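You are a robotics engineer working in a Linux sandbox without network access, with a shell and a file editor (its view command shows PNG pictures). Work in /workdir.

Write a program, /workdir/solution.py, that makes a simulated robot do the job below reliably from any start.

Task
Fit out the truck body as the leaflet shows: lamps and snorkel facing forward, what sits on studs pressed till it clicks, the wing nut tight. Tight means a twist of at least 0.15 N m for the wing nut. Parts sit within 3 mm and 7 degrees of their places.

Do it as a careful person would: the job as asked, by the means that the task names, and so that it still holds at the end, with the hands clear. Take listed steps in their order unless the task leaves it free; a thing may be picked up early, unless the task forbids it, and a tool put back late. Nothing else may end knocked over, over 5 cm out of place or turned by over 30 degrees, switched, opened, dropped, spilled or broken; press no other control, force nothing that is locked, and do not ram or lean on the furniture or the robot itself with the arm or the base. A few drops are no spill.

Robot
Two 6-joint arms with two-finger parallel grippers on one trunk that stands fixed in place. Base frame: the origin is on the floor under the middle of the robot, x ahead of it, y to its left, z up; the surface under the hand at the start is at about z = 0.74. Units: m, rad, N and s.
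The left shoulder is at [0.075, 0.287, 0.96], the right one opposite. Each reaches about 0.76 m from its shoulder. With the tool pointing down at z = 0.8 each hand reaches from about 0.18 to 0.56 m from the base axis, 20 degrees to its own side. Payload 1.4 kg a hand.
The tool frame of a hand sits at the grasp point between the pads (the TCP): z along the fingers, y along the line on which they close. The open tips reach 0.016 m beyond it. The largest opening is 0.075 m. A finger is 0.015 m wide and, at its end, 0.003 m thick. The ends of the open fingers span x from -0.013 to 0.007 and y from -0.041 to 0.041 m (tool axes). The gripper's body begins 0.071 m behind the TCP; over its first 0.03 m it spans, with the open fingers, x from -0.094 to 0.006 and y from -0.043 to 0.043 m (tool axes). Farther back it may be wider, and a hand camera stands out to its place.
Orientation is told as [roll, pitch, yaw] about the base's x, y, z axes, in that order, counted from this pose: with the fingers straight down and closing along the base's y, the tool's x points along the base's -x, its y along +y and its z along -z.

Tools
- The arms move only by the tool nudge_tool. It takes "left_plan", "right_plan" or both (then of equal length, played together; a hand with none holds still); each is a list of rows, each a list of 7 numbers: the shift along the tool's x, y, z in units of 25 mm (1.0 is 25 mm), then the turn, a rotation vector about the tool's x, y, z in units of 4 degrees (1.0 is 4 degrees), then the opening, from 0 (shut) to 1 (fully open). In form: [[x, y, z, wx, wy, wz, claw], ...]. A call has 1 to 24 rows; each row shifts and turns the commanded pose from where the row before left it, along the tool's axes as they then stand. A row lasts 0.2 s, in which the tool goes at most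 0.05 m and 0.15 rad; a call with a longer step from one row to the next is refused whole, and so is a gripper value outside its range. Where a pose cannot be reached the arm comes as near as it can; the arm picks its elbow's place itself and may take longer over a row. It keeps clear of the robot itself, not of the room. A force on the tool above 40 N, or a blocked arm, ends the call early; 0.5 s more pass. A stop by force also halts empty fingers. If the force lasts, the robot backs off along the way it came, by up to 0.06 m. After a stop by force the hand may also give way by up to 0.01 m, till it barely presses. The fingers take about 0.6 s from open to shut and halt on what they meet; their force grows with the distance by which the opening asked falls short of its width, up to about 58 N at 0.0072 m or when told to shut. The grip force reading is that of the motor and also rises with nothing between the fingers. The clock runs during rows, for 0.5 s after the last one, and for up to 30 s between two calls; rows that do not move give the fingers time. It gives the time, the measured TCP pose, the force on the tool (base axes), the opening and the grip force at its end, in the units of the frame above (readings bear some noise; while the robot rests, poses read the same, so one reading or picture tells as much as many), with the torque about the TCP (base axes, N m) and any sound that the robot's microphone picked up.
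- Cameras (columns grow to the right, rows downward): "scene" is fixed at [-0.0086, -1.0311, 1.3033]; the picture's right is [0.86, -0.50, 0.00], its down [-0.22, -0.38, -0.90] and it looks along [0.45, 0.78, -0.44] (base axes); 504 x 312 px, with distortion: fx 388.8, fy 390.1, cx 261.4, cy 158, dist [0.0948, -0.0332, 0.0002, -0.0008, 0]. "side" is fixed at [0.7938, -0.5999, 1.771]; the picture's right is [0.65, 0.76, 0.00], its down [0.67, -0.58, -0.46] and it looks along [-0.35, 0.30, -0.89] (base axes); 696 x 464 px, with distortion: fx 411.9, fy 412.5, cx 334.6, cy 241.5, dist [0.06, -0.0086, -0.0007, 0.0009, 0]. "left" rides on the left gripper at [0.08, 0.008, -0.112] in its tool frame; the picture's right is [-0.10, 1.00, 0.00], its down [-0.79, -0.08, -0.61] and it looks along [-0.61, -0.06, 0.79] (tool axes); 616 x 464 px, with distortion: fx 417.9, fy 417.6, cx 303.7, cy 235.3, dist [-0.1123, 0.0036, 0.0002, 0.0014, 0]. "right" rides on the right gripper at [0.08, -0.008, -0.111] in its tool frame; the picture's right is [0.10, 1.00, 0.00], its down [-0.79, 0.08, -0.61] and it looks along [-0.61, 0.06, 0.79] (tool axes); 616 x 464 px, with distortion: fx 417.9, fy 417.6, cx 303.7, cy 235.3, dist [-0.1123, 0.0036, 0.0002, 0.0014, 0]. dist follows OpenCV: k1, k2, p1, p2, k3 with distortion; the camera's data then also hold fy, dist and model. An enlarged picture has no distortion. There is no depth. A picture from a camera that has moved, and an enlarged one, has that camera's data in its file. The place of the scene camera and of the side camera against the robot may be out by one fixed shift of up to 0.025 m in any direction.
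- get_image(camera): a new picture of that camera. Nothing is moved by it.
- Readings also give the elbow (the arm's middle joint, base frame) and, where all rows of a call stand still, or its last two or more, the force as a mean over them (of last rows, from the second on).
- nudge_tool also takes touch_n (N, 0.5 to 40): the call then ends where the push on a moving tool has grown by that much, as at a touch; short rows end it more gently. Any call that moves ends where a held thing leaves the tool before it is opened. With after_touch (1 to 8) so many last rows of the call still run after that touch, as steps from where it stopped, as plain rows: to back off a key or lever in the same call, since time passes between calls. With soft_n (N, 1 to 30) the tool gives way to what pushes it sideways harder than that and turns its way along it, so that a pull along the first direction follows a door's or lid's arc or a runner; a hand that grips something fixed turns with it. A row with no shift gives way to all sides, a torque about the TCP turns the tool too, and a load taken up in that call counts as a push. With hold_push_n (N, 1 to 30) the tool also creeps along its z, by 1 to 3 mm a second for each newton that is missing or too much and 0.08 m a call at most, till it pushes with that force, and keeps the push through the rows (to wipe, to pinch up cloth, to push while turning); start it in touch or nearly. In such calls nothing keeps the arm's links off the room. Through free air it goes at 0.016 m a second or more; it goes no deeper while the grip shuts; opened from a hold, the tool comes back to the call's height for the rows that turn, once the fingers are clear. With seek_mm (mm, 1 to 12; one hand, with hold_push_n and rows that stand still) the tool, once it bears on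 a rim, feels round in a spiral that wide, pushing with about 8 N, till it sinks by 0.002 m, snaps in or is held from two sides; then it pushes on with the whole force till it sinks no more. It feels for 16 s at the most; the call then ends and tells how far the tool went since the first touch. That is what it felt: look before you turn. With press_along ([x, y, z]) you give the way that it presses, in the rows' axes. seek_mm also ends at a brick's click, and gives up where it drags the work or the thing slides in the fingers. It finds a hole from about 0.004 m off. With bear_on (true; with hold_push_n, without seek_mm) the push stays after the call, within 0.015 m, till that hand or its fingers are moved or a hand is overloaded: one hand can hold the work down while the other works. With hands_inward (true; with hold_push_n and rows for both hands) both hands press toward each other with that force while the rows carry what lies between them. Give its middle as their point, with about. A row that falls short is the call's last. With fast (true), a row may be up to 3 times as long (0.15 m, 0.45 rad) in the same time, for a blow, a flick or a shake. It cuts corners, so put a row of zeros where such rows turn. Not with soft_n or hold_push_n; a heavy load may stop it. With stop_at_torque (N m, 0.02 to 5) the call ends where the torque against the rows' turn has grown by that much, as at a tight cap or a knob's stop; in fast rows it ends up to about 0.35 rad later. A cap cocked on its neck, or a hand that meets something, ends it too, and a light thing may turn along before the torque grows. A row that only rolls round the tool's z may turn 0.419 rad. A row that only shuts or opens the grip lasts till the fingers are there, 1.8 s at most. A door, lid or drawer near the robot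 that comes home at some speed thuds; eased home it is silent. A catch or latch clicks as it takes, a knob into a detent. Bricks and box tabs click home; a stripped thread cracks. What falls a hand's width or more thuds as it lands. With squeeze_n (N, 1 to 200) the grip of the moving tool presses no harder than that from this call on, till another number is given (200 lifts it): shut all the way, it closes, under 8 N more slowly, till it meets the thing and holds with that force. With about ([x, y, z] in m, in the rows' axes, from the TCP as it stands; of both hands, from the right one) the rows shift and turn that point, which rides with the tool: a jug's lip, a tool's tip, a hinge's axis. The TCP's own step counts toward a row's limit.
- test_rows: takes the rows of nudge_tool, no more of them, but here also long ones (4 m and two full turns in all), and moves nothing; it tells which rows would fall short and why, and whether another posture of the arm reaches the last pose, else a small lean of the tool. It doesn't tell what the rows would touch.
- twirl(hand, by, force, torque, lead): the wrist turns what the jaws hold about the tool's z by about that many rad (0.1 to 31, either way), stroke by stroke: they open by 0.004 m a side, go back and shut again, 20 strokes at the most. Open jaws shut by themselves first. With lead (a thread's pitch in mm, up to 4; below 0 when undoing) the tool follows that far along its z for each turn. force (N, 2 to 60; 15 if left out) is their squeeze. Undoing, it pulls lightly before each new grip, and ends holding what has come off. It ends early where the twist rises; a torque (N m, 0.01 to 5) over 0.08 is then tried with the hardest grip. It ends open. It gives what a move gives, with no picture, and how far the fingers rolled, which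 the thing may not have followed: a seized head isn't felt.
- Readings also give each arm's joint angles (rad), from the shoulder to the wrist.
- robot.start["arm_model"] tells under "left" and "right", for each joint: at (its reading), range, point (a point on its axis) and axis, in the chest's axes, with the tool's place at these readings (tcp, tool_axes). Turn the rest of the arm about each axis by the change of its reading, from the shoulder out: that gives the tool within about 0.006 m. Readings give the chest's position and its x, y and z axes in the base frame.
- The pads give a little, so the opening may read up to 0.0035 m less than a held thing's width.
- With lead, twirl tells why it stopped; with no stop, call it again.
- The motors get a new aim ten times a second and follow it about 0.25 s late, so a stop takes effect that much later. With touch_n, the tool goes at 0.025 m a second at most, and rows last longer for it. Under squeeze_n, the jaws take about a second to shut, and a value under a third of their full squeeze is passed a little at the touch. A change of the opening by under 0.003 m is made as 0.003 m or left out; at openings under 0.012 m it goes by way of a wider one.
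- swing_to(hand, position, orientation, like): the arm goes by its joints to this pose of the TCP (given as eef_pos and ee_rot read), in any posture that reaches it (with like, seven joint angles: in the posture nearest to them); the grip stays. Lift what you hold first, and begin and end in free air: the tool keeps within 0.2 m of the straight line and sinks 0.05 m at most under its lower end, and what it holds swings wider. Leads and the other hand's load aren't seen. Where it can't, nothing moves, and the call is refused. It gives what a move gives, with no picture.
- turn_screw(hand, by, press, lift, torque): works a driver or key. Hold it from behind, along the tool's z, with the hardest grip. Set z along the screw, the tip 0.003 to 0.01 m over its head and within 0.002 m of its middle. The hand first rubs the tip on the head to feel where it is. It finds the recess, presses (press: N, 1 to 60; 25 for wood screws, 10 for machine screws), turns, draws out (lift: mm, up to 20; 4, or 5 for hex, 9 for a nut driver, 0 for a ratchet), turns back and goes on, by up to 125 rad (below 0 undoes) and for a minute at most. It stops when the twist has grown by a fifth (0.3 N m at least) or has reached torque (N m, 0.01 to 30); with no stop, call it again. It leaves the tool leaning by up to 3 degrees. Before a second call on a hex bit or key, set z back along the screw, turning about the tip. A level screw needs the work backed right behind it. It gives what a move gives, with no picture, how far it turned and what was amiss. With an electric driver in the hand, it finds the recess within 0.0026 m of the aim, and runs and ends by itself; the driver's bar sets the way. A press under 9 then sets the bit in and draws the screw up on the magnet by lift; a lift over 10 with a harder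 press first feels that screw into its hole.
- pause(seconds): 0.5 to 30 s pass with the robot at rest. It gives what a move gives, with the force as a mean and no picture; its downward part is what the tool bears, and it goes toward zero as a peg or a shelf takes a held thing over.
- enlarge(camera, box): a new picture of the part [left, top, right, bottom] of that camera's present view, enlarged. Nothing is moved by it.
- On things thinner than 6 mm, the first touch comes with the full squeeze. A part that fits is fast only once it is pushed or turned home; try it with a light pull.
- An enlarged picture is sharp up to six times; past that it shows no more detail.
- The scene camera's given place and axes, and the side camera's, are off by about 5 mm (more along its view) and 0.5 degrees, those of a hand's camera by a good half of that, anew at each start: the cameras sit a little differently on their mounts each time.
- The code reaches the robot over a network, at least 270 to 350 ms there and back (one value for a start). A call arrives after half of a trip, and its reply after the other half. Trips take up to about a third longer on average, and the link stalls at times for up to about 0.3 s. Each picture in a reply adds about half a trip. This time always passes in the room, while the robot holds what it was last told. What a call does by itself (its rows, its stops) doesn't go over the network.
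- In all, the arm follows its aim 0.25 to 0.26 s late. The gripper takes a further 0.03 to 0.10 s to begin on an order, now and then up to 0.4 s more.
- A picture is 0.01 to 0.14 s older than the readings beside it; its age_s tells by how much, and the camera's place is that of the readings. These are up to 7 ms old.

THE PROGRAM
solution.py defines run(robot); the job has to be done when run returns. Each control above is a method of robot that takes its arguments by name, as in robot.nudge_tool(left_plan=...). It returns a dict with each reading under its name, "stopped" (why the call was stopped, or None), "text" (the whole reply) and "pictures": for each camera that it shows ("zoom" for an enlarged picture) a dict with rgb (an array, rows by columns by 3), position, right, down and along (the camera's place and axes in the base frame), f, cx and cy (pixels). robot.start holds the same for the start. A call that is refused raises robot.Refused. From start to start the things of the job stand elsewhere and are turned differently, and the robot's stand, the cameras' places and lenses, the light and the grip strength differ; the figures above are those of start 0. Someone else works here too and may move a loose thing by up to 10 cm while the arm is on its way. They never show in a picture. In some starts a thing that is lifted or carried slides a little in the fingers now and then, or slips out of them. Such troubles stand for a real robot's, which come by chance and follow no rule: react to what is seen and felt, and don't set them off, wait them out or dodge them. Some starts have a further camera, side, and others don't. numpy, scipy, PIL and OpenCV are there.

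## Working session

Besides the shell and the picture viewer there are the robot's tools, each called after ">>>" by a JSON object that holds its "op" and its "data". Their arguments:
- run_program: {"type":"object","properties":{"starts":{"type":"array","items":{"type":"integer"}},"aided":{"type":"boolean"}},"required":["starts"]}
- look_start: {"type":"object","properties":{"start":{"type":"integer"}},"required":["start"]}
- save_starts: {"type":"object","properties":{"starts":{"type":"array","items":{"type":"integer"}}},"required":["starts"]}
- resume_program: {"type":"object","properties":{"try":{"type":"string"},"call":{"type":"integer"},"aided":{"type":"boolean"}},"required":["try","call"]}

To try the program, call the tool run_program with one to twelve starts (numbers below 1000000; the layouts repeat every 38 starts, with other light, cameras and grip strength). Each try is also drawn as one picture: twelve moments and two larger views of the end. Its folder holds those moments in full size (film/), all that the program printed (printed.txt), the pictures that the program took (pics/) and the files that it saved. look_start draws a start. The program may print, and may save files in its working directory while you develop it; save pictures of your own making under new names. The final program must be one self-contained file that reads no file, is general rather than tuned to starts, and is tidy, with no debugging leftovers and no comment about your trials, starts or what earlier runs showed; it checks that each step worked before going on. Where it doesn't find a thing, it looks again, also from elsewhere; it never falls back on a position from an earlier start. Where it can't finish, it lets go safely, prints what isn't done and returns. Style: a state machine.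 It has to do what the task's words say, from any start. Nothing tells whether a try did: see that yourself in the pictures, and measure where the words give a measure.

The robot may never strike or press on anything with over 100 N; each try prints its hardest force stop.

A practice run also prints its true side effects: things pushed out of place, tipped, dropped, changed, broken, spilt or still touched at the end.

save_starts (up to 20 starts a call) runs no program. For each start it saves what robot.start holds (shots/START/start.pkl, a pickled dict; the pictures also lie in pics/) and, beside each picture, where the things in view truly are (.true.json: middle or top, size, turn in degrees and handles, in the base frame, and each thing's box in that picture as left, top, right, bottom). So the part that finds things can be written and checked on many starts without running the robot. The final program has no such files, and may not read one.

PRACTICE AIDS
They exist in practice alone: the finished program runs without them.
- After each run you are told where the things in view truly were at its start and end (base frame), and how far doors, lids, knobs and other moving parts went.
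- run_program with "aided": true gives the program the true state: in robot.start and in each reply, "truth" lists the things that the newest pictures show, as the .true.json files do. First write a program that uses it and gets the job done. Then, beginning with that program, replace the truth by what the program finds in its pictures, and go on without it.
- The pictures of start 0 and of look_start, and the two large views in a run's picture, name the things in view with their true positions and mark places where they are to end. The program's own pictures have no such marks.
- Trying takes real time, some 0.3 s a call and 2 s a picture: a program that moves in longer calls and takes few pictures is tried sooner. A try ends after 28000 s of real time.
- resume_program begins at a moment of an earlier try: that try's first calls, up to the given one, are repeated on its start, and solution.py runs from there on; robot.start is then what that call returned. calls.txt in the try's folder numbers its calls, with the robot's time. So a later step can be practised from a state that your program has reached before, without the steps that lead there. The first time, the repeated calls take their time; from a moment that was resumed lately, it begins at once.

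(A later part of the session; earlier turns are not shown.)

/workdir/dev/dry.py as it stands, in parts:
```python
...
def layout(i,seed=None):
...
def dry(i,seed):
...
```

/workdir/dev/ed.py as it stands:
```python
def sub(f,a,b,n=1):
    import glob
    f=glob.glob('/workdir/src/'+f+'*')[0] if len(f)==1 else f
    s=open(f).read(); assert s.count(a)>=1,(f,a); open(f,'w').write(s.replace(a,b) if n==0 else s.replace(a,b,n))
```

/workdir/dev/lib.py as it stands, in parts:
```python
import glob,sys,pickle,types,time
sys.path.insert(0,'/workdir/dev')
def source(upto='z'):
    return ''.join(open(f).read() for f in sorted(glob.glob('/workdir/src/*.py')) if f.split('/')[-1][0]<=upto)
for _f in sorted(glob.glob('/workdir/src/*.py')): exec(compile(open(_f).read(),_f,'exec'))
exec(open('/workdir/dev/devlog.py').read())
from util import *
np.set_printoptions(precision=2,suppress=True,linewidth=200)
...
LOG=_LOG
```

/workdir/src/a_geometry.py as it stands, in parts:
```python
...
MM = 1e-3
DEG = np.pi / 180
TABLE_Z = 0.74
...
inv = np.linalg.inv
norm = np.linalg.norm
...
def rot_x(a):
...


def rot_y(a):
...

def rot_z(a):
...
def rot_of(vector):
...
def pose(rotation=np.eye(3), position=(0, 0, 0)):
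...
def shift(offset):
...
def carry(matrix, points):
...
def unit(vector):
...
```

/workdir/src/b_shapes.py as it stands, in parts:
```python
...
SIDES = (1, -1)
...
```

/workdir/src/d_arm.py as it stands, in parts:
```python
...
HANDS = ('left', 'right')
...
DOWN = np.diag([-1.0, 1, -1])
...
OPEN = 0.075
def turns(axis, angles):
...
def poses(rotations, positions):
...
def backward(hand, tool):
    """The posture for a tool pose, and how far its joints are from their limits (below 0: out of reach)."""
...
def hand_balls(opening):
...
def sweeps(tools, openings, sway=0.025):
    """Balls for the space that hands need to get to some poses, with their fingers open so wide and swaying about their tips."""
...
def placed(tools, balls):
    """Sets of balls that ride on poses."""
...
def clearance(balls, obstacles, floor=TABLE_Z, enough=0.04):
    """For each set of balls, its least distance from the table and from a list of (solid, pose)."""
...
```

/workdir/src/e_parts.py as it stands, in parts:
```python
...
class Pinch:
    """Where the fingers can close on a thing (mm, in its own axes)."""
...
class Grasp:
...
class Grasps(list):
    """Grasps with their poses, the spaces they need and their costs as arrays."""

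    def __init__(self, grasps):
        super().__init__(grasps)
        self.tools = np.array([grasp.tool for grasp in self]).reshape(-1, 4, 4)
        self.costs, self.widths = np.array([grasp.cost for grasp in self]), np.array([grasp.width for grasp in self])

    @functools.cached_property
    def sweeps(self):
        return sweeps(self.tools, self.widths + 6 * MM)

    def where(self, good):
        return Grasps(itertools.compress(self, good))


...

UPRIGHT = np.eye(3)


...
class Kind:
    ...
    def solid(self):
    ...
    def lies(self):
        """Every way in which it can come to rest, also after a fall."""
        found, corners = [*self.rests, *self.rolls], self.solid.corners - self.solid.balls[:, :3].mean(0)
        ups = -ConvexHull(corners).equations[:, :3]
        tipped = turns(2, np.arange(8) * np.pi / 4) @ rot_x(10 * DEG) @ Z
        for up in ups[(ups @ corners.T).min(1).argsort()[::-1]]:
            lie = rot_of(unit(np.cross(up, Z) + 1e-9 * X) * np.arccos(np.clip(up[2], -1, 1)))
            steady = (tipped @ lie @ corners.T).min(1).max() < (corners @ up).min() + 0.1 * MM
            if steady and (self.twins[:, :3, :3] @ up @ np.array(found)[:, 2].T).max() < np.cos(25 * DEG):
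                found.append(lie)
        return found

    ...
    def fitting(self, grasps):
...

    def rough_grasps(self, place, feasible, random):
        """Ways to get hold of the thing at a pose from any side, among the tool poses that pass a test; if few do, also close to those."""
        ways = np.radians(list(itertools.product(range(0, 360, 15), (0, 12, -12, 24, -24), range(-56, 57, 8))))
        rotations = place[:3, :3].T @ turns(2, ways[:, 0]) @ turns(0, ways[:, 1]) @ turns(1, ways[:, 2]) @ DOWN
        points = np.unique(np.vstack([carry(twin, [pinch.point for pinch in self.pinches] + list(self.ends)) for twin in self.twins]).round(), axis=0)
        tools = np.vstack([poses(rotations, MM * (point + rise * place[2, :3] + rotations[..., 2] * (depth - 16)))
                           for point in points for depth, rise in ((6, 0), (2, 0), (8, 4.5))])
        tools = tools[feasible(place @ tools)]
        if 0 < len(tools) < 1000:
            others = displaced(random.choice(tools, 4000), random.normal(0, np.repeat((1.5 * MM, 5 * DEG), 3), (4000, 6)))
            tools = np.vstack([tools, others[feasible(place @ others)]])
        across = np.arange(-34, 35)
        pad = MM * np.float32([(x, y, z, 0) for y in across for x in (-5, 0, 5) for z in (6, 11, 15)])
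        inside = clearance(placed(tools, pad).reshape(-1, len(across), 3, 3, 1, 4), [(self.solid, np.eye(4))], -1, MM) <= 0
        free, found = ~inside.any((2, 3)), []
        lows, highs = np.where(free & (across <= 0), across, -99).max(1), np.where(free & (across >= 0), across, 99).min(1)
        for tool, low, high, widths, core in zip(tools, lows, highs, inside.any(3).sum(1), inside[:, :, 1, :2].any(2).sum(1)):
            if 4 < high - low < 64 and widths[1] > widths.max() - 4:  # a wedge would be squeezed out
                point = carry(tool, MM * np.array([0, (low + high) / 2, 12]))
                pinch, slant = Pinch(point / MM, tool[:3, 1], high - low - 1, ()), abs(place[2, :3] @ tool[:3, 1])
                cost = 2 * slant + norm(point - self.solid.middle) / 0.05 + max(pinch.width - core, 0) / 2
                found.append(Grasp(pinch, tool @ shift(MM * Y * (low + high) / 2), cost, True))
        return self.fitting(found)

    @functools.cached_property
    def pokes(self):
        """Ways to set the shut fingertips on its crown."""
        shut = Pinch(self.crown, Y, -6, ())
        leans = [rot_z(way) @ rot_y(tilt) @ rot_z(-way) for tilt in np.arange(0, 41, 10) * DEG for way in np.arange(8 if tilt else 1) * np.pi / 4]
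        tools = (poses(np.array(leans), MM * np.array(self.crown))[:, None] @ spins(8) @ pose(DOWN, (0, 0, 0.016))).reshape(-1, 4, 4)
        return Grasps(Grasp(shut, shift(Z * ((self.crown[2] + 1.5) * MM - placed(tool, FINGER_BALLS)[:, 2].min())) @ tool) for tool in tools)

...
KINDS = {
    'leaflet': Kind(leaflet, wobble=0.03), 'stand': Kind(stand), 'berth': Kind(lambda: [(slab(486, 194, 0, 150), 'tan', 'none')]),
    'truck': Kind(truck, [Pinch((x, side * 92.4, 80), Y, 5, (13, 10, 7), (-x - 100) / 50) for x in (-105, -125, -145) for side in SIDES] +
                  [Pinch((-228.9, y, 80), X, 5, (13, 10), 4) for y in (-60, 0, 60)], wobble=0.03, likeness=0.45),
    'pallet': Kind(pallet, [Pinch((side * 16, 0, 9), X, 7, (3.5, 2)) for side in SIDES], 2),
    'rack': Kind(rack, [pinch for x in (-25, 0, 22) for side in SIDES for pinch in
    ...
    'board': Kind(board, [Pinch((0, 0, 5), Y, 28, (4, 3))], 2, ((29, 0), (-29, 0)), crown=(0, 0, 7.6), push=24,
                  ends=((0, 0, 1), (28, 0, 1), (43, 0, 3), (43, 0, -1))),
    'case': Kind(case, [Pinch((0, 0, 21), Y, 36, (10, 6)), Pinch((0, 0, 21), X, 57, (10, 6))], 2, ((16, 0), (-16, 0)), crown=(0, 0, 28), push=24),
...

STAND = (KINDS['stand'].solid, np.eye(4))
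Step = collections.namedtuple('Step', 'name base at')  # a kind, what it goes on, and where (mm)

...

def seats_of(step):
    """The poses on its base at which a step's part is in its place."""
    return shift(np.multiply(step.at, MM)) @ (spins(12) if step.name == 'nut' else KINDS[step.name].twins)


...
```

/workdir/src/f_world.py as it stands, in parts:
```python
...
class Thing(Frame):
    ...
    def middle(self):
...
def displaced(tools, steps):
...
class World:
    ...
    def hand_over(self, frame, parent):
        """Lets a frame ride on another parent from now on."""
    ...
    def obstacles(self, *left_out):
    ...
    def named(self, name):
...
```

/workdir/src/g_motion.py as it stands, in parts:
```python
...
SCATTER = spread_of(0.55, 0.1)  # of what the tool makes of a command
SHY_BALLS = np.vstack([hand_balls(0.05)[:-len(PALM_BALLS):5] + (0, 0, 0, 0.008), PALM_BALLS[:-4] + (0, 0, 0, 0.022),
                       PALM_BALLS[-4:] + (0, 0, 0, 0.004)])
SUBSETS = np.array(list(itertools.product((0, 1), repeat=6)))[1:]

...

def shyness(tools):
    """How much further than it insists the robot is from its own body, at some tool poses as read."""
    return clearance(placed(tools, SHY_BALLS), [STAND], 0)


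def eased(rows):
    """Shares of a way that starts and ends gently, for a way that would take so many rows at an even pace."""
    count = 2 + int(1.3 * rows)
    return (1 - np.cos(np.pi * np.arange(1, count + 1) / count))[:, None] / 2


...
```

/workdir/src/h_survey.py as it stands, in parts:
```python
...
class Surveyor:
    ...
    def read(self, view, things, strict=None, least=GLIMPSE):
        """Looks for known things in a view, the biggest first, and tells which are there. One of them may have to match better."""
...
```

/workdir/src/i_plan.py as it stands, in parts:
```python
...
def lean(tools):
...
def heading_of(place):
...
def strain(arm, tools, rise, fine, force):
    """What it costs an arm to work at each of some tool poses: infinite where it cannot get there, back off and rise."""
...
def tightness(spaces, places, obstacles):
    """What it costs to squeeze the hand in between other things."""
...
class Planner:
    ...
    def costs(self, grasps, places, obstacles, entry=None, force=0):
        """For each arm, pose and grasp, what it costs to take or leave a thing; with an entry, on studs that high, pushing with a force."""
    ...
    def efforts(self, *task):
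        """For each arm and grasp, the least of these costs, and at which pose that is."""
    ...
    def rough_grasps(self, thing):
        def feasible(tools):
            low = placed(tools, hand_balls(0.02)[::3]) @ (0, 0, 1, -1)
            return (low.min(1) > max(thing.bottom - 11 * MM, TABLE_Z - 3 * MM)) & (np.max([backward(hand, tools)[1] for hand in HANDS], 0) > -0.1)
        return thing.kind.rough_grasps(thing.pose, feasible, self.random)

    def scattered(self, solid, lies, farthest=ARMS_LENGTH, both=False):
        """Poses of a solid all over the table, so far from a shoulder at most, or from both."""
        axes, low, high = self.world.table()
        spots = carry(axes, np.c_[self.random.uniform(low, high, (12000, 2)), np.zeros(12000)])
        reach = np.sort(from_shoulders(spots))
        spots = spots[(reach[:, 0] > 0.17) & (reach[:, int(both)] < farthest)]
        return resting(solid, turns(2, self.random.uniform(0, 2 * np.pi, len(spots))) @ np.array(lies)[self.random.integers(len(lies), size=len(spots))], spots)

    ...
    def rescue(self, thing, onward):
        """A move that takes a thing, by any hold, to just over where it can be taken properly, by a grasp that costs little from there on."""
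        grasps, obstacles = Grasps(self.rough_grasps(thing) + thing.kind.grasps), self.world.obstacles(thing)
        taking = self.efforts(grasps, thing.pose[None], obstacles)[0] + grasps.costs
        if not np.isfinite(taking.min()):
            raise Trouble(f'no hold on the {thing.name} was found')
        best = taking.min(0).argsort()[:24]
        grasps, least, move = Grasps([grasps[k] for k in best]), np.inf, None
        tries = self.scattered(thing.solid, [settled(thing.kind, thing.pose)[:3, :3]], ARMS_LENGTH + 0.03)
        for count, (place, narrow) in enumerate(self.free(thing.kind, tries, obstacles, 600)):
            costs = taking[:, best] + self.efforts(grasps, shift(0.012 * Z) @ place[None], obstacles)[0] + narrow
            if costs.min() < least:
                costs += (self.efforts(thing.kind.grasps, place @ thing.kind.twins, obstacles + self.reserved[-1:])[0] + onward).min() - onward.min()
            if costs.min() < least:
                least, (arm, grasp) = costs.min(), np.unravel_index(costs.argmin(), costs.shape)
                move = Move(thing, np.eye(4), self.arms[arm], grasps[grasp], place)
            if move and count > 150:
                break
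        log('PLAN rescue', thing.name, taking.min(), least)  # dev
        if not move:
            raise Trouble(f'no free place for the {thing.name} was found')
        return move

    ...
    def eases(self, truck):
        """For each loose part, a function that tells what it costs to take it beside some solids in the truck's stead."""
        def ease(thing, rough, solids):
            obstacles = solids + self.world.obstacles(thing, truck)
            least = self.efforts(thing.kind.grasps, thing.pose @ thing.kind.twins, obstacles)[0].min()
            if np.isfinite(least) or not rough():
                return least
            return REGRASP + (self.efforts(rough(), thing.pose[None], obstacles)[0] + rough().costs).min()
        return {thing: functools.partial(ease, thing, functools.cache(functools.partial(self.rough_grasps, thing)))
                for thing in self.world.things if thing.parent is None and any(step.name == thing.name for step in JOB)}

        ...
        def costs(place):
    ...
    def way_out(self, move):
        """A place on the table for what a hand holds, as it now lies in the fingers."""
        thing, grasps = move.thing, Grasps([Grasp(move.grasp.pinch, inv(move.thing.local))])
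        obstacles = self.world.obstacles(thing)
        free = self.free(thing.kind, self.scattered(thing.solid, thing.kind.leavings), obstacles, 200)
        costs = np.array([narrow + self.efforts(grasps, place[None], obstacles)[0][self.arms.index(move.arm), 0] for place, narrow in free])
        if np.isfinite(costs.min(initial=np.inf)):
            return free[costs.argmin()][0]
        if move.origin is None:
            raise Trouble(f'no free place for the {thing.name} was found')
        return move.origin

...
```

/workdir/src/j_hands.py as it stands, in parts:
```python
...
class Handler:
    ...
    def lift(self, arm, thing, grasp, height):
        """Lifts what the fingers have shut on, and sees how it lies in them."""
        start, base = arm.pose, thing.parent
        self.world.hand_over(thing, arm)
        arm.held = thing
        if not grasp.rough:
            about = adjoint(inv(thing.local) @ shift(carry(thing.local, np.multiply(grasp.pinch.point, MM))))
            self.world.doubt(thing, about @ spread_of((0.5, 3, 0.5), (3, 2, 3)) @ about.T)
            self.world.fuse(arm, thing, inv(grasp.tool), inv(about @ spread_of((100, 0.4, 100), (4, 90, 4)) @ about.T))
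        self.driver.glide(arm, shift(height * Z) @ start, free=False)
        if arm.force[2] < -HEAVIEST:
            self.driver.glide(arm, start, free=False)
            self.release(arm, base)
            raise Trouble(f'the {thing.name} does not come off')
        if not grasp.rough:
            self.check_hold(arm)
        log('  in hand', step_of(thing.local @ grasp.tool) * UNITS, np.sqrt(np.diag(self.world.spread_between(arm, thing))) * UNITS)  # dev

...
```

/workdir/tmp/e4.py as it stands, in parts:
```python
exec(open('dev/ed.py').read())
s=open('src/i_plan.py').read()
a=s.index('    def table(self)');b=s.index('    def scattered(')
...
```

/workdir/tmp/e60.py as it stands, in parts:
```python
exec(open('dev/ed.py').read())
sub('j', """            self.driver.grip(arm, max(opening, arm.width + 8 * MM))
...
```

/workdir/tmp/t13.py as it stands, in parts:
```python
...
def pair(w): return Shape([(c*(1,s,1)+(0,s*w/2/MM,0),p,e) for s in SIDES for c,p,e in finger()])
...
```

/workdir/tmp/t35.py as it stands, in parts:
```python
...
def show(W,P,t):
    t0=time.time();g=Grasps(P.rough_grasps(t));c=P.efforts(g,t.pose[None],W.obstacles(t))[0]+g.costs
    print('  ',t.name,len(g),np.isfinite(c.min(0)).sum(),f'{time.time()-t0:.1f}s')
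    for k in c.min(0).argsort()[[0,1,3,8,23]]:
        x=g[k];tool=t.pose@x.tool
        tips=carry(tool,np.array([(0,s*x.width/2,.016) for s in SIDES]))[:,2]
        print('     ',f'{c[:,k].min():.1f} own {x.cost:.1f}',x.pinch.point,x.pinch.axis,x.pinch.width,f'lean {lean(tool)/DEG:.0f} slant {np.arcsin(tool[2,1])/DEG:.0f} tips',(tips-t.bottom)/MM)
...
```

```bash
cd /workdir; cat > tmp/e61.py <<'E'
exec(open('dev/ed.py').read())
s=open('src/e_parts.py').read()
a=s.index("    def rough_grasps(");b=s.index("    @functools.cached_property\n    def pokes")
s=s[:a]+'''    def rough_grasps(self, place, feasible, random):
        """Ways to get hold of the thing at a pose from any side, among the tool poses that pass a test; if few do, also close to those.

        Close to the robot the hand may stay further out, and draw the thing in as its fingers shut."""
        ways = np.radians(list(itertools.product(range(0, 360, 15), (0, 7, -7, 14, -14, 24, -24), range(-56, 57, 8))))
        rotations = place[:3, :3].T @ turns(2, ways[:, 0]) @ turns(0, ways[:, 1]) @ turns(1, ways[:, 2]) @ DOWN
        points = np.unique(np.vstack([carry(twin, [pinch.point for pinch in self.pinches] + list(self.ends)) for twin in self.twins]).round(), axis=0)
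        tools = np.vstack([poses(rotations, MM * (point + rise * place[2, :3] + rotations[..., 2] * (depth - 16)))
                           for point in points for depth, rise in ((6, 0), (2, 0), (8, 4.5))])
        tools = tools[feasible(place @ tools)]
        if 0 < len(tools) < 1000:
            others = displaced(random.choice(tools, 4000), random.normal(0, np.repeat((1.5 * MM, 5 * DEG), 3), (4000, 6)))
            tools = np.vstack([tools, others[feasible(place @ others)]])
        across = np.arange(-34, 35)
        pad = MM * np.float32([(x, y, z, 0) for y in across for x in (-5, 0, 5) for z in (6, 11, 15)])
        inside = clearance(placed(tools, pad).reshape(-1, len(across), 3, 3, 1, 4), [(self.solid, np.eye(4))], -1, MM) <= 0
        free, found = ~inside.any((2, 3)), []
        lows, highs = np.where(free & (across <= 0), across, -99).max(1), np.where(free & (across >= 0), across, 99).min(1)
        tools, widths, spans = tools @ poses(np.eye(3), np.outer(lows + highs, MM * Y / 2)), highs - lows - 1, inside.any(3).sum(1)
        flaws = (widths - inside[:, :, 1, :2].any(2).sum(1)).clip(0) / 2 + 2 * np.abs(tools[:, :3, 1] @ place[2, :3])
        good = (widths > 3) & (widths < 63) & (spans[:, 1] > spans.max(1) - 4)  # a wedge would be squeezed out
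        for tool, width, flaw, room in zip(tools[good], widths[good], flaws[good], shyness(place @ tools[good])):
            point, outward, widest = carry(tool, 12 * MM * Z), np.sign(place[0, :3] @ tool[:3, 1]), (OPEN / MM - 6 - width) / 2
            lever = norm(point - self.solid.middle) / MM
            for off in (0, widest / 3, widest / 1.5, widest):
                if off == 0 or lever < 12 and -0.008 < room + off * MM < 0.016:
                    pinch = Pinch(point / MM, tool[:3, 1], width + 2 * off, ())
                    found.append(Grasp(pinch, tool @ shift(outward * off * MM * Y), flaw + lever / 25 + off / 25, True))
        return self.fitting(found)

'''+s[b:]
open('src/e_parts.py','w').write(s)
# shyness moves to the arm's file
g=open('src/g_motion.py').read()
a=g.index("SHY_BALLS =");b=g.index("SUBSETS =");balls=g[a:b];g=g[:a]+g[b:]
a=g.index("def shyness");b=g.index("def eased");fn=g[a:b];g=g[:a]+g[b:]
open('src/g_motion.py','w').write(g)
sub('e', "STAND = (KINDS['stand'].solid, np.eye(4))\n", "STAND = (KINDS['stand'].solid, np.eye(4))\n"+balls)
sub('e', "def seats_of(step):", fn+"def seats_of(step):")
sub('i', """            return (low.min(1) > max(thing.bottom - 11 * MM, TABLE_Z - 3 * MM)) & (np.max([backward(hand, tools)[1] for hand in HANDS], 0) > -0.1)
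""", """            reached = np.max([backward(hand, tools)[1] for hand in HANDS], 0) > -0.1
            return reached & (low.min(1) > max(thing.bottom - 11 * MM, TABLE_Z - 3 * MM)) & (shyness(tools) > -0.03)
""")
sub('j', """        self.world.hand_over(thing, arm)
        arm.held = thing
        if not grasp.rough:
""", """        self.world.hand_over(thing, arm)
        arm.held = thing
        if grasp.rough:
            thing.local = shift(-carry(thing.local, MM * grasp.pinch.point) * Y) @ thing.local
        else:
""")
sub('e', "ends=((0, 0, 1), (28, 0, 1), (43, 0, 3), (43, 0, -1))),", "ends=((0, 0, 2), (28, 0, 2), (43, 0, 1))),")
E
python tmp/e61.py;python build.py FAILS=14 WALL=85;  OMP_NUM_THREADS=1 python tmp/t35.py
```

```text
3364 lines
2
   board 2962 0 3.5s
      inf own 3.0 [-43.19   0.33  -1.03] [-0.31 -0.94  0.12] 32 lean 11 slant 7 tips [-3.01 -6.91]
      inf own 4.5 [-42.6   -1.39  -0.47] [-0.28 -0.87  0.41] 30 lean 33 slant 24 tips [ 2.3  -9.91]
      inf own 2.0 [-44.1   -0.65  -0.62] [-0.05 -0.99  0.12] 28 lean 33 slant 7 tips [-2.28 -5.7 ]
      inf own 2.2 [-43.86  -0.88  -0.65] [-0.05 -0.97  0.24] 28 lean 28 slant 14 tips [-0.81 -7.58]
      inf own 3.2 [-41.94   0.63   2.65] [-0.3  -0.92  0.24] 32 lean 28 slant 14 tips [ 2.98 -4.76]
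11
   board 2409 1 2.8s
      7.8 own 5.6 [43.49 -0.64  3.37] [-0.1  -0.91  0.41] 28 lean 29 slant 24 tips [ 5.55 -5.84]
      inf own 2.8 [44.67 -0.14  1.83] [-0.15  0.96 -0.24] 30 lean 28 slant -14 tips [-5.34  1.92]
      inf own 2.7 [43.55  0.1   1.41] [-0.15  0.96 -0.24] 29 lean 16 slant -14 tips [-5.94  1.08]
      inf own 3.4 [40.73  1.11  2.06] [-0.4   0.91  0.12] 34 lean 25 slant 7 tips [ 0.5  -3.64]
      inf own 2.6 [45.52  0.52  2.4 ] [-0.16  0.98 -0.12] 30 lean 41 slant -7 tips [-2.47  1.18]
13
   board 4000 43 4.4s
      3.2 own 1.3 [0.02 0.24 3.99] [-0.07 -0.99  0.12] 55.66666666666667 lean 7 slant 7 tips [ 1.78 -5.  ]
      3.8 own 2.2 [43.55 -0.06  2.99] [-0.07 -0.97  0.24] 28 lean 21 slant 14 tips [ 2.64 -4.13]
      4.3 own 2.7 [42.69 -0.47  3.16] [ 0.07  0.97 -0.24] 29 lean 16 slant -14 tips [-4.19  2.83]
      4.5 own 2.7 [42.97 -0.48  1.5 ] [-0.07 -0.97  0.24] 28 lean 14 slant 14 tips [ 1.   -5.77]
      7.5 own 5.1 [-43.68  -0.77   3.28] [-0.17  0.9  -0.41] 28 lean 33 slant -24 tips [-5.75  5.64]
19
   board 2521 2 3.7s
      7.5 own 5.6 [43.45 -0.67  3.37] [-0.14 -0.9   0.41] 28 lean 29 slant 24 tips [ 5.55 -5.84]
      7.8 own 6.0 [43.12 -1.05  3.62] [-0.14 -0.9   0.41] 29 lean 25 slant 24 tips [ 5.9  -5.89]
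      inf own 2.8 [44.61  0.26  1.71] [-0.1   0.96 -0.24] 29 lean 28 slant -14 tips [-5.34  1.67]
      inf own 3.9 [40.8  0.7  2.2] [-0.1   0.91  0.41] 28 lean 39 slant 24 tips [ 4.79 -6.6 ]
      inf own 2.0 [44.61  0.22  1.81] [-0.1   0.99 -0.12] 28 lean 25 slant -7 tips [-3.52 -0.11]
26
   board 4453 40 4.4s
      3.8 own 2.2 [-43.    -0.     3.06] [-0.03  0.97 -0.24] 28 lean 14 slant -14 tips [-4.21  2.57]
      3.8 own 2.2 [-43.28  -0.02   3.04] [-0.03  0.97 -0.24] 28 lean 16 slant -14 tips [-4.19  2.59]
      5.0 own 3.2 [41.84 -0.31  2.89] [ 0.22  0.95 -0.24] 31 lean 35 slant -14 tips [-4.15  3.35]
      5.6 own 3.4 [-0.56 -0.01  5.51] [ 0.03 -0.99  0.12] 55.33333333333333 lean 11 slant 7 tips [ 3.28 -3.46]
      10.5 own 8.7 [-0.84  0.69  6.75] [-0.03  0.99 -0.12] 69.0 lean 25 slant -7 tips [-3.58  4.83]
31
   nut 514 0 0.6s
      inf own 4.5 [ 1.22 -3.71  9.17] [ 0.45 -0.77 -0.46] 18 lean 52 slant -24 tips [-0.47  6.86]
      inf own 14.6 [-1.54  0.46 11.71] [ 0.03 -0.95 -0.31] 31 lean 48 slant -0 tips [5.49 5.49]
      inf own 10.3 [-1.41 -0.33 11.46] [ 0.15 -0.94 -0.3 ] 31 lean 48 slant -7 tips [3.51 7.29]
      inf own 3.5 [-3.89 -1.21  6.86] [-0.33 -0.41 -0.85] 13 lean 59 slant 24 tips [11.53  6.24]
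      inf own 8.0 [-3.1  -5.86  8.68] [ 0.19 -0.66 -0.72] 15 lean 48 slant -7 tips [6.41 8.24]
37
   nut 424 0 0.6s
      inf own 0.4 [ 1.3  -1.85 10.89] [-0.06  0.64 -0.77] 27 lean 56 slant 7 tips [4.83 1.54]
      inf own 0.6 [ 1.89 -1.69 10.75] [-0.18  0.63 -0.76] 27 lean 57 slant 14 tips [ 5.93 -0.6 ]
      inf own 8.1 [0.68 0.93 7.92] [-0.26  0.95  0.15] 31 lean 57 slant 14 tips [7.86 0.37]
      inf own 2.6 [ 1.15 -1.38  8.18] [ 0.03  0.94 -0.34] 31 lean 48 slant -0 tips [3.11 3.11]
      inf own 1.7 [ 0.   -4.92  6.01] [-0.21  0.91 -0.35] 26 lean 57 slant 14 tips [8.1  1.81]
```

```bash
cd /workdir; cat > tmp/t36.py <<'E'
src=open('/workdir/dev/dry.py').read().split("if __name__")[0]
exec(src)
np.set_printoptions(precision=1,suppress=True,linewidth=200)
for i in (11,2,13):
    W=layout(i); P=Planner(W);pal=W.named('pallet')[0];truck=W.named('truck')[0]
    near,far=sorted(W.named('board'),key=lambda b:b.middle[0])
    W.things.remove(far);print(i,near.middle/MM)
    for slant in (0,4,7,10):
      for ln in (-30,-15,0,15,30):
       for flip in (0,):
        base=near.pose[:3,:3]
        R=base@rot_z(flip*np.pi)@rot_x(slant*DEG*(1-2*flip))@rot_y(ln*DEG)@DOWN
        if R[0,2]>0.001 and ln==0: pass
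        out=np.sign(R[0,1]); 
        R2=base@rot_z(flip*np.pi)@rot_x(-slant*DEG*(1-2*flip))@rot_y(ln*DEG)@DOWN
        if R2[0,2]<R[0,2]: R=R2
        tool=pose(R,carry(near.pose,MM*np.array((0,0,4)))+R[:,2]*(4-16)*MM)@shift(out*20.5*MM*Y)
        sw=sweeps(tool[None],np.array([.075]))
        tips=carry(tool,np.array([(0,s*.0375,.016) for s in SIDES]))[:,2]
        print('  ',slant,ln,flip,'shy %.1f %.1f'%(shyness(tool)/MM,shyness(tool@shift(-.04*Z))/MM),'pal %.1f'%(clearance(sw,[(pal.solid,pal.pose)],0)[0]/MM),'rest %.1f'%(clearance(sw,W.obstacles(pal,near))[0]/MM),'tips',(tips-near.bottom)/MM,[round(float(strain(a,tool[None],.015,False,0)[0]),1) for a in P.arms])
    break
E
OMP_NUM_THREADS=1 python tmp/t36.py
```

```text
11 [207.  -32.  755.3]
   0 -30 0 shy -14.2 -14.6 pal 5.5 rest -8.0 tips [0.5 0.5] [inf, inf]
   0 -15 0 shy -11.8 -5.1 pal 5.0 rest -5.9 tips [0.1 0.1] [inf, inf]
   0 0 0 shy -9.2 -0.2 pal 4.1 rest -3.6 tips [0. 0.] [inf, inf]
   0 15 0 shy -6.7 -5.5 pal 2.0 rest -1.3 tips [0.1 0.1] [inf, inf]
   0 30 0 shy -6.4 -5.9 pal -0.7 rest -8.6 tips [0.5 0.5] [inf, inf]
   4 -30 0 shy -8.4 -6.6 pal 1.2 rest -3.0 tips [-3.5  1.7] [inf, inf]
   4 -15 0 shy -6.5 0.4 pal 2.3 rest -0.4 tips [-3.9  1.3] [inf, inf]
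   4 0 0 shy -6.3 2.9 pal 0.7 rest 1.8 tips [-4.   1.2] [inf, inf]
   4 15 0 shy -5.9 -2.7 pal -0.9 rest 0.4 tips [-3.9  1.3] [inf, inf]
   4 30 0 shy -5.5 -3.7 pal -3.8 rest -8.6 tips [-3.5  1.7] [inf, inf]
   7 -30 0 shy -6.4 -4.7 pal -1.6 rest 0.6 tips [-6.5  2.6] [inf, inf]
   7 -15 0 shy -5.9 1.7 pal -1.0 rest 2.6 tips [-6.9  2.2] [inf, inf]
   7 0 0 shy -5.2 4.8 pal -0.0 rest 4.0 tips [-7.   2.1] [inf, inf]
   7 15 0 shy -4.6 0.4 pal -3.9 rest -3.3 tips [-6.9  2.2] [inf, inf]
   7 30 0 shy -4.2 -1.0 pal -1.6 rest -8.6 tips [-6.5  2.6] [inf, inf]
   10 -30 0 shy -5.7 -3.2 pal -1.6 rest -1.5 tips [-9.5  3.5] [inf, inf]
   10 -15 0 shy -4.5 3.9 pal -1.0 rest -0.5 tips [-9.9  3.1] [inf, inf]
   10 0 0 shy -3.4 7.6 pal -3.3 rest 0.8 tips [-10.   3.] [inf, inf]
   10 15 0 shy -2.6 4.1 pal -2.1 rest -4.3 tips [-9.9  3.1] [inf, inf]
   10 30 0 shy -2.3 2.3 pal -2.1 rest -8.6 tips [-9.5  3.5] [inf, inf]
```

```bash
cd /workdir; cat > tmp/e62.py <<'E'
exec(open('dev/ed.py').read())
s=open('src/e_parts.py').read()
a=s.index("        for tool, width, flaw, room in zip(");b=s.index("        return self.fitting(found)",a)
s=s[:a]+'''        for tool, width, flaw in zip(tools[good], widths[good], flaws[good]):
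            point = carry(tool, 12 * MM * Z)
            found.append(Grasp(Pinch(point / MM, tool[:3, 1], width, ()), tool, flaw + norm(point - self.solid.middle) / 0.05, True))
'''+s[b:]
open('src/e_parts.py','w').write(s)
sub('e', '''also close to those.

        Close to the robot the hand may stay further out, and draw the thing in as its fingers shut."""''', 'also close to those."""')
sub('e', "(0, 7, -7, 14, -14, 24, -24)", "(0, 10, -10, 17, -17, 24, -24)")
sub('j', """        if grasp.rough:
            thing.local = shift(-carry(thing.local, MM * grasp.pinch.point) * Y) @ thing.local
        else:
""", """        if not grasp.rough:
""")
sub('i', "(shyness(tools) > -0.03)", "(shyness(tools) > -0.012)")
E
python tmp/e62.py;python build.py FAILS=14 WALL=85; cat > tmp/t37.py <<'E'
src=open('/workdir/dev/dry.py').read().split("if __name__")[0]
exec(src)
np.set_printoptions(precision=2,suppress=True,linewidth=200)
for i in (31,37):
    W=layout(i); P=Planner(W);t=W.named('nut')[0];print(i,t.middle,heading_of(t.pose@pose(rot_y(-np.pi/2)))/DEG,[(o.name,o.middle[:2]) for o in W.things if norm(o.middle-t.middle)<.3])
    g=Grasps(P.rough_grasps(t));tools=t.pose@g.tools
    st=strain(P.arms[0],tools,.015,False,0);ti=tightness(g.sweeps,t.pose[None].repeat(len(g),0),[]);tj=tightness(g.sweeps,t.pose[None].repeat(len(g),0),W.obstacles(t))
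    print(len(g),np.isfinite(st).sum(),np.isfinite(ti).sum(),np.isfinite(st+ti).sum(),np.isfinite(st+tj).sum())
    c=st+ti+g.costs
    for k in c.argsort()[:5]:
        x=g[k];tool=tools[k];print('     ',f'{c[k]:.1f} own {x.cost:.1f} st {st[k]:.1f} ti {ti[k]:.1f}',x.pinch.point,x.pinch.axis,x.pinch.width,f'lean {lean(tool)/DEG:.0f} slant {np.arcsin(tool[2,1])/DEG:.0f} cam up {tool[2,0]:.2f}',backward('left',tool))
    sw=placed(t.pose[None].repeat(len(g),0),g.sweeps);low=sw[...,2]-sw[...,3]-TABLE_Z
    ok=np.isfinite(st)
    for k in np.flatnonzero(ok)[np.argsort(g.costs[ok])[:6]]:
        j=low[k].argmin();print('   ok',f'own {g.costs[k]:.1f} lean {lean(tools[k])/DEG:.0f} cam up {tools[k][2,0]:.2f} low {low[k,j]/MM:.1f}',(inv(g.tools[k])@np.r_[g.sweeps[k,j,:3],1])[:3]/MM)
E
OMP_NUM_THREADS=1 python tmp/t37.py
```

```text
3356 lines
31 [0.73 0.17 0.75] -146.94490691542794 [('tyre', array([0.6 , 0.29])), ('leaflet', array([ 0.82, -0.08])), ('nut', array([0.73, 0.17]))]
485 427 37 34 0
      2.9 own 2.0 st 0.9 ti -0.0 [-5.28 -0.24  5.74] [-0.1  -0.45 -0.89] 13 lean 49 slant 10 cam up -0.73 (array([-0.17,  1.33,  0.77,  0.2 ,  1.72,  0.37]), np.float64(0.2687755209547049))
      3.9 own 2.1 st 1.2 ti 0.6 [-4.43 -0.48  6.19] [-0.17 -0.4  -0.9 ] 13 lean 47 slant 15 cam up -0.69 (array([-0.19,  1.35,  0.72,  0.26,  1.67,  0.45]), np.float64(0.21566833576388922))
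      4.8 own 2.4 st 1.5 ti 0.8 [-3.06 -2.09  6.2 ] [ 0.24 -0.66 -0.71] 15 lean 49 slant -10 cam up -0.73 (array([-0.12,  1.38,  0.68,  0.26,  1.79, -0.04]), np.float64(0.18058944840005786))
      4.8 own 3.3 st 0.8 ti 0.6 [-5.26 -0.19  6.64] [-0.28 -0.14 -0.95] 12 lean 50 slant 21 cam up -0.68 (array([-0.15,  1.29,  0.87,  0.13,  1.85,  0.73]), np.float64(0.37175148823658966))
      5.1 own 3.7 st 1.4 ti -0.0 [-4.46 -2.72  6.46] [ 0.11 -0.7  -0.7 ] 15 lean 47 slant -3 cam up -0.73 (array([-0.16,  1.36,  0.69,  0.27,  1.64, -0.  ]), np.float64(0.19067783854939424))
   ok own 0.1 lean 62 cam up -0.88 low -34.6 [  87.    0. -121.]
   ok own 0.2 lean 62 cam up -0.88 low -36.7 [  87.   -0. -121.]
   ok own 0.7 lean 56 cam up -0.80 low -19.5 [  87.    0. -121.]
   ok own 1.0 lean 59 cam up -0.76 low -19.1 [  87.   -0. -121.]
   ok own 1.0 lean 60 cam up -0.84 low -27.3 [  87.    0. -121.]
   ok own 1.1 lean 63 cam up -0.75 low -23.3 [  87.    0. -121.]
37 [0.72 0.17 0.75] -49.74945031273182 [('tyre', array([0.56, 0.26])), ('lamp', array([ 0.69, -0.01])), ('leaflet', array([0.87, 0.03])), ('nut', array([0.72, 0.17]))]
427 384 1 1 0
      7.6 own 6.1 st 0.8 ti 0.6 [-1.5  -5.37  7.79] [ 0.05  0.82 -0.57] 26 lean 48 slant -0 cam up -0.74 (array([-0.19,  1.31,  0.82,  0.18,  1.63,  0.05]), np.float64(0.31823024262847366))
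      inf own 4.8 st 1.4 ti inf [ 1.86 -0.84 10.39] [-0.35  0.82 -0.46] 28 lean 48 slant 23 cam up -0.64 (array([-0.27,  1.38,  0.7 ,  0.24,  1.37,  0.37]), np.float64(0.19721576618852255))
      inf own 1.5 st 0.9 ti inf [-0.27 -0.78  5.25] [ 0.52 -0.14 -0.85] 14 lean 50 slant -26 cam up -0.62 (array([-0.27,  1.34,  0.77,  0.29,  1.06, -1.11]), np.float64(0.2675584600487373))
      inf own 0.2 st 0.9 ti inf [ 3.   -2.76 10.56] [ 0.02  0.71 -0.71] 27 lean 50 slant 2 cam up -0.76 (array([-0.23,  1.32,  0.83,  0.13,  1.43, -0.06]), np.float64(0.3268777168923721))
      inf own 7.5 st 0.8 ti inf [-0.88 -5.32  8.2 ] [ 0.27  0.48 -0.83] 25 lean 49 slant -11 cam up -0.73 (array([-0.22,  1.29,  0.88,  0.13,  1.39, -0.42]), np.float64(0.37721622638030894))
   ok own 0.0 lean 56 cam up -0.83 low -18.2 [  87.    0. -121.]
   ok own 0.1 lean 56 cam up -0.83 low -21.2 [  87.    0. -121.]
   ok own 0.1 lean 53 cam up -0.80 low -11.2 [  87.   -0. -121.]
   ok own 0.1 lean 54 cam up -0.81 low -12.9 [  87.   -0. -121.]
   ok own 0.1 lean 53 cam up -0.80 low -11.8 [  87.   -0. -121.]
   ok own 0.1 lean 53 cam up -0.80 low -10.9 [  87.    0. -121.]
```

```bash
cd /workdir; cat > tmp/e63.py <<'E'
exec(open('dev/ed.py').read())
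s=open('src/i_plan.py').read()
a=s.index("        def feasible(tools):");b=s.index("        return thing.kind.rough_grasps(")
s=s[:a]+'''        def feasible(tools):
            good = (tools[:, 2] @ (hand * (1, 1, 1, 0) + (0, 0, 0, 1)).T - hand[:, 3]).min(1) > max(thing.bottom - 11 * MM, TABLE_Z)
            good[good] = np.max([backward(side, tools[good])[1] for side in HANDS], 0) > -0.05
            good[good] = shyness(tools[good]) > -0.012
            return good
        hand = hand_balls(0.02)
'''+s[b:]
open('src/i_plan.py','w').write(s)
E
python tmp/e63.py;python build.py FAILS=14 WALL=85; OMP_NUM_THREADS=1 python tmp/t37.py | grep -v "   ok"; OMP_NUM_THREADS=1 python tmp/t35.py | head -35 | grep -v "inf own"
```

```text
3358 lines
31 [0.73 0.17 0.75] -146.94490691542794 [('tyre', array([0.6 , 0.29])), ('leaflet', array([ 0.82, -0.08])), ('nut', array([0.73, 0.17]))]
281 256 153 137 0
      2.7 own 1.2 st 1.4 ti 0.0 [-5.06 -1.13  5.2 ] [ 0.11 -0.5  -0.86] 14 lean 50 slant -2 cam up -0.76 (array([-0.12,  1.37,  0.69,  0.24,  1.86,  0.2 ]), np.float64(0.19370848326813517))
      2.7 own 0.9 st 1.6 ti 0.1 [-4.36 -0.56  5.39] [-0.06 -0.25 -0.97] 12 lean 50 slant 8 cam up -0.76 (array([-0.12,  1.38,  0.67,  0.28,  1.95,  0.52]), np.float64(0.16830681148556847))
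      2.8 own 1.2 st 1.3 ti 0.3 [-3.12 -0.51  5.29] [ 0.02 -0.47 -0.88] 14 lean 49 slant 3 cam up -0.75 (array([-0.14,  1.36,  0.7 ,  0.24,  1.8 ,  0.28]), np.float64(0.20482106830331315))
      2.9 own 1.9 st 0.9 ti -0.0 [-5.65  1.05  4.81] [-0.06 -0.46 -0.89] 14 lean 50 slant 8 cam up -0.75 (array([-0.16,  1.33,  0.77,  0.19,  1.75,  0.34]), np.float64(0.2669467844313096))
      2.9 own 2.0 st 0.9 ti -0.0 [-5.28 -0.24  5.74] [-0.1  -0.45 -0.89] 13 lean 49 slant 10 cam up -0.73 (array([-0.17,  1.33,  0.77,  0.2 ,  1.72,  0.37]), np.float64(0.2687755209547049))
37 [0.72 0.17 0.75] -49.74945031273182 [('tyre', array([0.56, 0.26])), ('lamp', array([ 0.69, -0.01])), ('leaflet', array([0.87, 0.03])), ('nut', array([0.72, 0.17]))]
43 37 12 9 0
      5.7 own 3.1 st 2.3 ti 0.3 [-4.77 -0.26  4.36] [ 0.31  0.15 -0.94] 13 lean 48 slant -13 cam up -0.70 (array([-0.26,  1.4 ,  0.6 ,  0.41,  1.15, -0.74]), np.float64(0.09523551381067075))
      7.6 own 6.1 st 0.8 ti 0.6 [-1.5  -5.37  7.79] [ 0.05  0.82 -0.57] 26 lean 48 slant -0 cam up -0.74 (array([-0.19,  1.31,  0.82,  0.18,  1.63,  0.05]), np.float64(0.31823024262847366))
      8.7 own 5.3 st 2.6 ti 0.8 [-2.38  5.83 10.21] [ 0.15  0.64 -0.75] 15 lean 46 slant -5 cam up -0.72 (array([-0.19,  1.42,  0.56,  0.35,  1.49, -0.2 ]), np.float64(0.06026199668142129))
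      9.8 own 7.7 st 1.8 ti 0.3 [-2.63 -5.8   7.17] [ 0.03  0.84 -0.54] 27 lean 45 slant 1 cam up -0.70 (array([-0.19,  1.38,  0.63,  0.35,  1.63,  0.09]), np.float64(0.13287101653897182))
      10.3 own 9.1 st 0.8 ti 0.3 [-2.37 -5.62  7.19] [ 0.06  0.76 -0.65] 28 lean 48 slant -0 cam up -0.74 (array([-0.2 ,  1.31,  0.81,  0.19,  1.54, -0.03]), np.float64(0.3083797219057931))
2
   board 624 0 1.6s
11
   board 501 2 1.3s
      6.9 own 4.7 [43.49 -0.64  3.37] [-0.1  -0.91  0.41] 28 lean 29 slant 24 tips [ 5.55 -5.84]
      10.0 own 8.3 [36.15  2.97  3.91] [-0.77  0.56  0.29] 40 lean 29 slant 17 tips [ 6.26 -5.44]
13
   board 1095 33 1.9s
      3.9 own 1.5 [45.54 -0.6   2.42] [ 0.07  0.95 -0.29] 28 lean 43 slant -17 tips [-4.6   3.59]
      3.9 own 2.0 [44.58 -0.7   1.86] [ 0.07  0.95 -0.29] 28 lean 29 slant -17 tips [-5.73  2.46]
      4.1 own 2.0 [-43.6   -0.64   1.57] [-0.07 -0.95  0.29] 28 lean 19 slant 17 tips [ 1.87 -6.32]
      5.0 own 3.1 [0.28 0.08 4.04] [-0.07 -0.95  0.29] 28 lean 19 slant 17 tips [ 4.35 -3.84]
      8.9 own 6.6 [2.18 0.77 5.67] [ 0.07  0.95 -0.29] 29 lean 36 slant -17 tips [-1.81  6.67]
19
   board 556 2 1.2s
      6.7 own 4.7 [43.45 -0.67  3.37] [-0.14 -0.9   0.41] 28 lean 29 slant 24 tips [ 5.55 -5.84]
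      6.9 own 5.2 [43.12 -1.05  3.62] [-0.14 -0.9   0.41] 29 lean 25 slant 24 tips [ 5.9  -5.89]
26
   board 1314 69 1.7s
      3.4 own 1.4 [-41.35  -0.53   1.86] [-0.03  0.96 -0.29] 28 lean 29 slant -17 tips [-5.73  2.46]
      3.7 own 1.4 [-40.86  -0.44   2.11] [-0.03  0.96 -0.29] 28 lean 36 slant -17 tips [-5.23  2.96]
      3.7 own 1.9 [-42.98  -0.69   1.53] [-0.03  0.96 -0.29] 28 lean 17 slant -17 tips [-6.39  1.8 ]
      3.9 own 1.9 [41.92 -0.68  1.68] [ 0.03 -0.96  0.29] 28 lean 23 slant 17 tips [ 2.09 -6.09]
      4.5 own 3.0 [43.56 -0.37  3.13] [ 0.03 -0.96  0.29] 29 lean 23 slant 17 tips [ 3.69 -4.79]
```

```bash
cd /workdir; cat > tmp/e64.py <<'E'
exec(open('dev/ed.py').read())
s=open('src/e_parts.py').read()
a=s.index("    def rough_grasps(");b=s.index("        across = np.arange(-34, 35)")
s=s[:a]+'''    def approaches(self, up):
        """Tool poses from all sides with the fingertips round some part of the thing, if it lies with this way up."""
        ways = np.radians(list(itertools.product(range(0, 360, 15), (0, 12, -12, 24, -24), range(-56, 57, 8))))
        rotations = levelled(up).T @ turns(2, ways[:, 0]) @ turns(0, ways[:, 1]) @ turns(1, ways[:, 2]) @ DOWN
        points = np.unique(np.vstack([carry(twin, [pinch.point for pinch in self.pinches] + list(self.ends)) for twin in self.twins]).round(), axis=0)
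        return np.vstack([poses(rotations, MM * (point + rise * up + rotations[..., 2] * (depth - 16)))
                          for point in points for depth, rise in ((6, 0), (2, 0), (8, 4.5))])

    def rough_grasps(self, tools, up):
        """The grasps that some tool poses give. They cost the more, the more they slant and the nearer to the pads' rims they hold."""
'''+s[b:]
open('src/e_parts.py','w').write(s)
sub('e', "2 * np.abs(tools[:, :3, 1] @ place[2, :3])", "2 * np.abs(tools[:, :3, 1] @ up)")
sub('e', """            lie = rot_of(unit(np.cross(up, Z) + 1e-9 * X) * np.arccos(np.clip(up[2], -1, 1)))
""", """            lie = levelled(up)
""")
sub('e', """UPRIGHT = np.eye(3)
""", '''def levelled(up):
    """The least turn that makes a direction point up."""
    return rot_of(unit(np.cross(up, Z) + 1e-9 * X) * np.arccos(np.clip(up[2], -1, 1)))


UPRIGHT = np.eye(3)
''')
s=open('src/i_plan.py').read()
a=s.index("    def rough_grasps(");b=s.index("    def scattered(")
s=s[:a]+'''    def rough_grasps(self, thing, obstacles):
        """Ways to get hold of a thing from any side, and more of them close to the easiest."""
        hand, up, found = hand_balls(0.02), thing.pose[2, :3], []
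        tools = thing.kind.approaches(up)
        for _ in range(4):
            tools = tools[((thing.pose @ tools)[:, 2] @ (hand * (1, 1, 1, 0) + (0, 0, 0, 1)).T - hand[:, 3]).min(1) > max(thing.bottom - 11 * MM, TABLE_Z)]
            tools = tools[np.max([backward(side, thing.pose @ tools)[1] for side in HANDS], 0) > -0.05]
            tools = tools[shyness(thing.pose @ tools) > -0.012]
            grasps = thing.kind.rough_grasps(tools, up) if len(tools) else []
            if grasps:
                found += zip(self.efforts(grasps, thing.pose[None], obstacles)[0].min(0) + grasps.costs, grasps)
            seeds = [grasp.tool for cost, grasp in sorted(found, key=lambda pair: pair[0])[:12] if np.isfinite(cost)] or tools
            if not len(seeds):
                break
            tools = displaced(self.random.choice(seeds, 1200), self.random.normal(0, np.repeat((1.5 * MM, 4 * DEG), 3), (1200, 6)))
        return Grasps(grasp for cost, grasp in found if np.isfinite(cost))

'''+s[b:]
open('src/i_plan.py','w').write(s)
sub('i', """        grasps, obstacles = Grasps(self.rough_grasps(thing) + thing.kind.grasps), self.world.obstacles(thing)
""", """        obstacles = self.world.obstacles(thing)
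        grasps = Grasps(self.rough_grasps(thing, obstacles) + thing.kind.grasps)
""")
sub('i', "functools.partial(self.rough_grasps, thing)))", "functools.partial(self.rough_grasps, thing, self.world.obstacles(thing, truck))))")
E
python tmp/e64.py;python build.py FAILS=14 WALL=85; sed -i 's/P.rough_grasps(t))/P.rough_grasps(t,W.obstacles(t,W.named("truck")[0])))/; s/W.obstacles(t))\[0\]/W.obstacles(t,W.named("truck")[0]))[0]/' tmp/t35.py; OMP_NUM_THREADS=1 python tmp/t35.py
```

```text
3371 lines
2
   board 1603 1603 1.7s
      2.0 own 1.7 [42.32  0.19  2.67] [-0.27  0.95 -0.15] 31 lean 37 slant -9 tips [-2.86  1.85]
      2.0 own 1.7 [41.4   0.29  3.53] [-0.25  0.95 -0.18] 31 lean 35 slant -11 tips [-2.6   3.11]
      2.1 own 1.9 [44.54  0.16  3.07] [-0.28  0.93 -0.23] 31 lean 29 slant -13 tips [-4.02  3.14]
      2.2 own 1.7 [42.51  0.59  4.02] [-0.23  0.96 -0.17] 30 lean 34 slant -10 tips [-1.81  3.21]
      2.3 own 1.9 [44.31  0.35  2.54] [-0.25  0.94 -0.24] 30 lean 24 slant -14 tips [-4.74  2.53]
11
   board 451 451 1.4s
      4.8 own 2.7 [43.4  -1.29  1.99] [-0.18 -0.9   0.41] 28 lean 24 slant 24 tips [ 4.01 -7.35]
      4.9 own 2.7 [44.19 -1.08  1.86] [-0.14 -0.9   0.4 ] 28 lean 24 slant 24 tips [ 3.87 -7.47]
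      5.0 own 2.7 [43.57 -0.51  1.95] [-0.07 -0.9   0.43] 27 lean 26 slant 26 tips [ 4.17 -7.49]
      5.4 own 3.2 [43.29 -0.51  2.49] [-0.01 -0.92  0.39] 27 lean 27 slant 23 tips [ 4.24 -6.42]
      5.9 own 3.8 [47.45 -0.39  2.87] [ 0.01 -0.91  0.42] 27 lean 28 slant 25 tips [ 4.99 -6.34]
13
   board 1090 1090 2.0s
      2.4 own 1.8 [43.15  0.17  2.83] [-0.3   0.92 -0.24] 31 lean 29 slant -14 tips [-4.38  3.02]
      2.4 own 1.9 [44.48  0.5   3.13] [-0.27  0.93 -0.24] 30 lean 30 slant -14 tips [-3.97  3.29]
      2.5 own 1.8 [42.75  0.42  2.95] [-0.31  0.93 -0.21] 31 lean 27 slant -12 tips [-3.92  2.67]
      2.6 own 1.8 [44.56  0.27  3.15] [-0.27  0.94 -0.21] 31 lean 28 slant -12 tips [-3.7   2.92]
      2.7 own 1.9 [45.87  0.47  3.01] [-0.21  0.95 -0.25] 29 lean 26 slant -14 tips [-4.16  2.98]
19
   board 615 615 1.7s
      3.2 own 1.8 [43.55  0.84  3.32] [-0.3   0.93 -0.23] 30 lean 26 slant -13 tips [-3.7   3.15]
      3.2 own 1.9 [44.46  0.82  3.07] [-0.29  0.93 -0.24] 30 lean 25 slant -14 tips [-4.11  3.03]
      3.3 own 1.8 [43.35  0.56  2.36] [-0.32  0.92 -0.2 ] 31 lean 22 slant -12 tips [-4.51  1.83]
      3.3 own 1.8 [43.87  0.26  2.92] [-0.26  0.94 -0.22] 31 lean 25 slant -13 tips [-4.16  2.76]
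      3.6 own 2.3 [43.11  0.71  2.84] [-0.36  0.9  -0.23] 32 lean 23 slant -13 tips [-4.5   2.84]
26
   board 627 627 2.0s
      2.9 own 1.4 [-45.63  -0.3    2.62] [ 0.08  0.96 -0.25] 28 lean 28 slant -15 tips [-4.47  2.63]
      3.0 own 1.5 [44.56 -0.71  2.72] [-0.09 -0.96  0.28] 28 lean 16 slant 16 tips [ 2.8  -5.03]
      3.1 own 1.6 [-48.53  -0.94   1.71] [ 0.01  0.95 -0.31] 28 lean 20 slant -18 tips [-6.39  2.29]
      3.2 own 1.5 [-45.62  -0.85   2.24] [ 0.01  0.95 -0.31] 28 lean 26 slant -18 tips [-5.72  2.99]
      3.3 own 1.5 [-42.7   -1.     0.44] [-0.03  0.95 -0.3 ] 28 lean 17 slant -17 tips [-7.54  0.77]
31
   nut 220 220 0.3s
      4.0 own 3.1 [-3.92 -1.81  6.71] [ 0.05 -0.71 -0.7 ] 15 lean 48 slant 0 tips [8.37 8.25]
      4.1 own 3.1 [-4.26 -2.14  6.52] [ 0.06 -0.71 -0.7 ] 15 lean 48 slant 0 tips [8.65 8.65]
      4.6 own 2.6 [-3.89 -1.92  6.59] [ 0.08 -0.7  -0.71] 15 lean 47 slant -1 tips [8.11 8.34]
      4.8 own 4.0 [-8.29 -1.82 10.6 ] [-0.34 -0.6  -0.73] 6 lean 53 slant 24 tips [13.75 11.35]
      5.4 own 4.2 [-8.64 -1.31  9.97] [-0.19 -0.75 -0.63] 7 lean 53 slant 14 tips [13.83 12.09]
37
   nut 237 237 0.3s
      2.3 own 0.9 [-4.36  2.09  5.24] [ 0.21  0.34 -0.92] 13 lean 50 slant -8 tips [8.08 9.81]
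      2.7 own 1.5 [-4.66  2.45  5.02] [ 0.27  0.31 -0.91] 13 lean 50 slant -11 tips [ 8.08 10.53]
      2.8 own 1.5 [-4.69  3.2   5.07] [ 0.26  0.3  -0.92] 13 lean 50 slant -10 tips [ 8.12 10.48]
      3.0 own 2.0 [-4.77  2.65  5.04] [ 0.25  0.36 -0.9 ] 14 lean 51 slant -10 tips [ 8.23 10.61]
      3.5 own 1.9 [-4.04  3.5   5.11] [ 0.23  0.32 -0.92] 14 lean 50 slant -8 tips [7.65 9.68]
```

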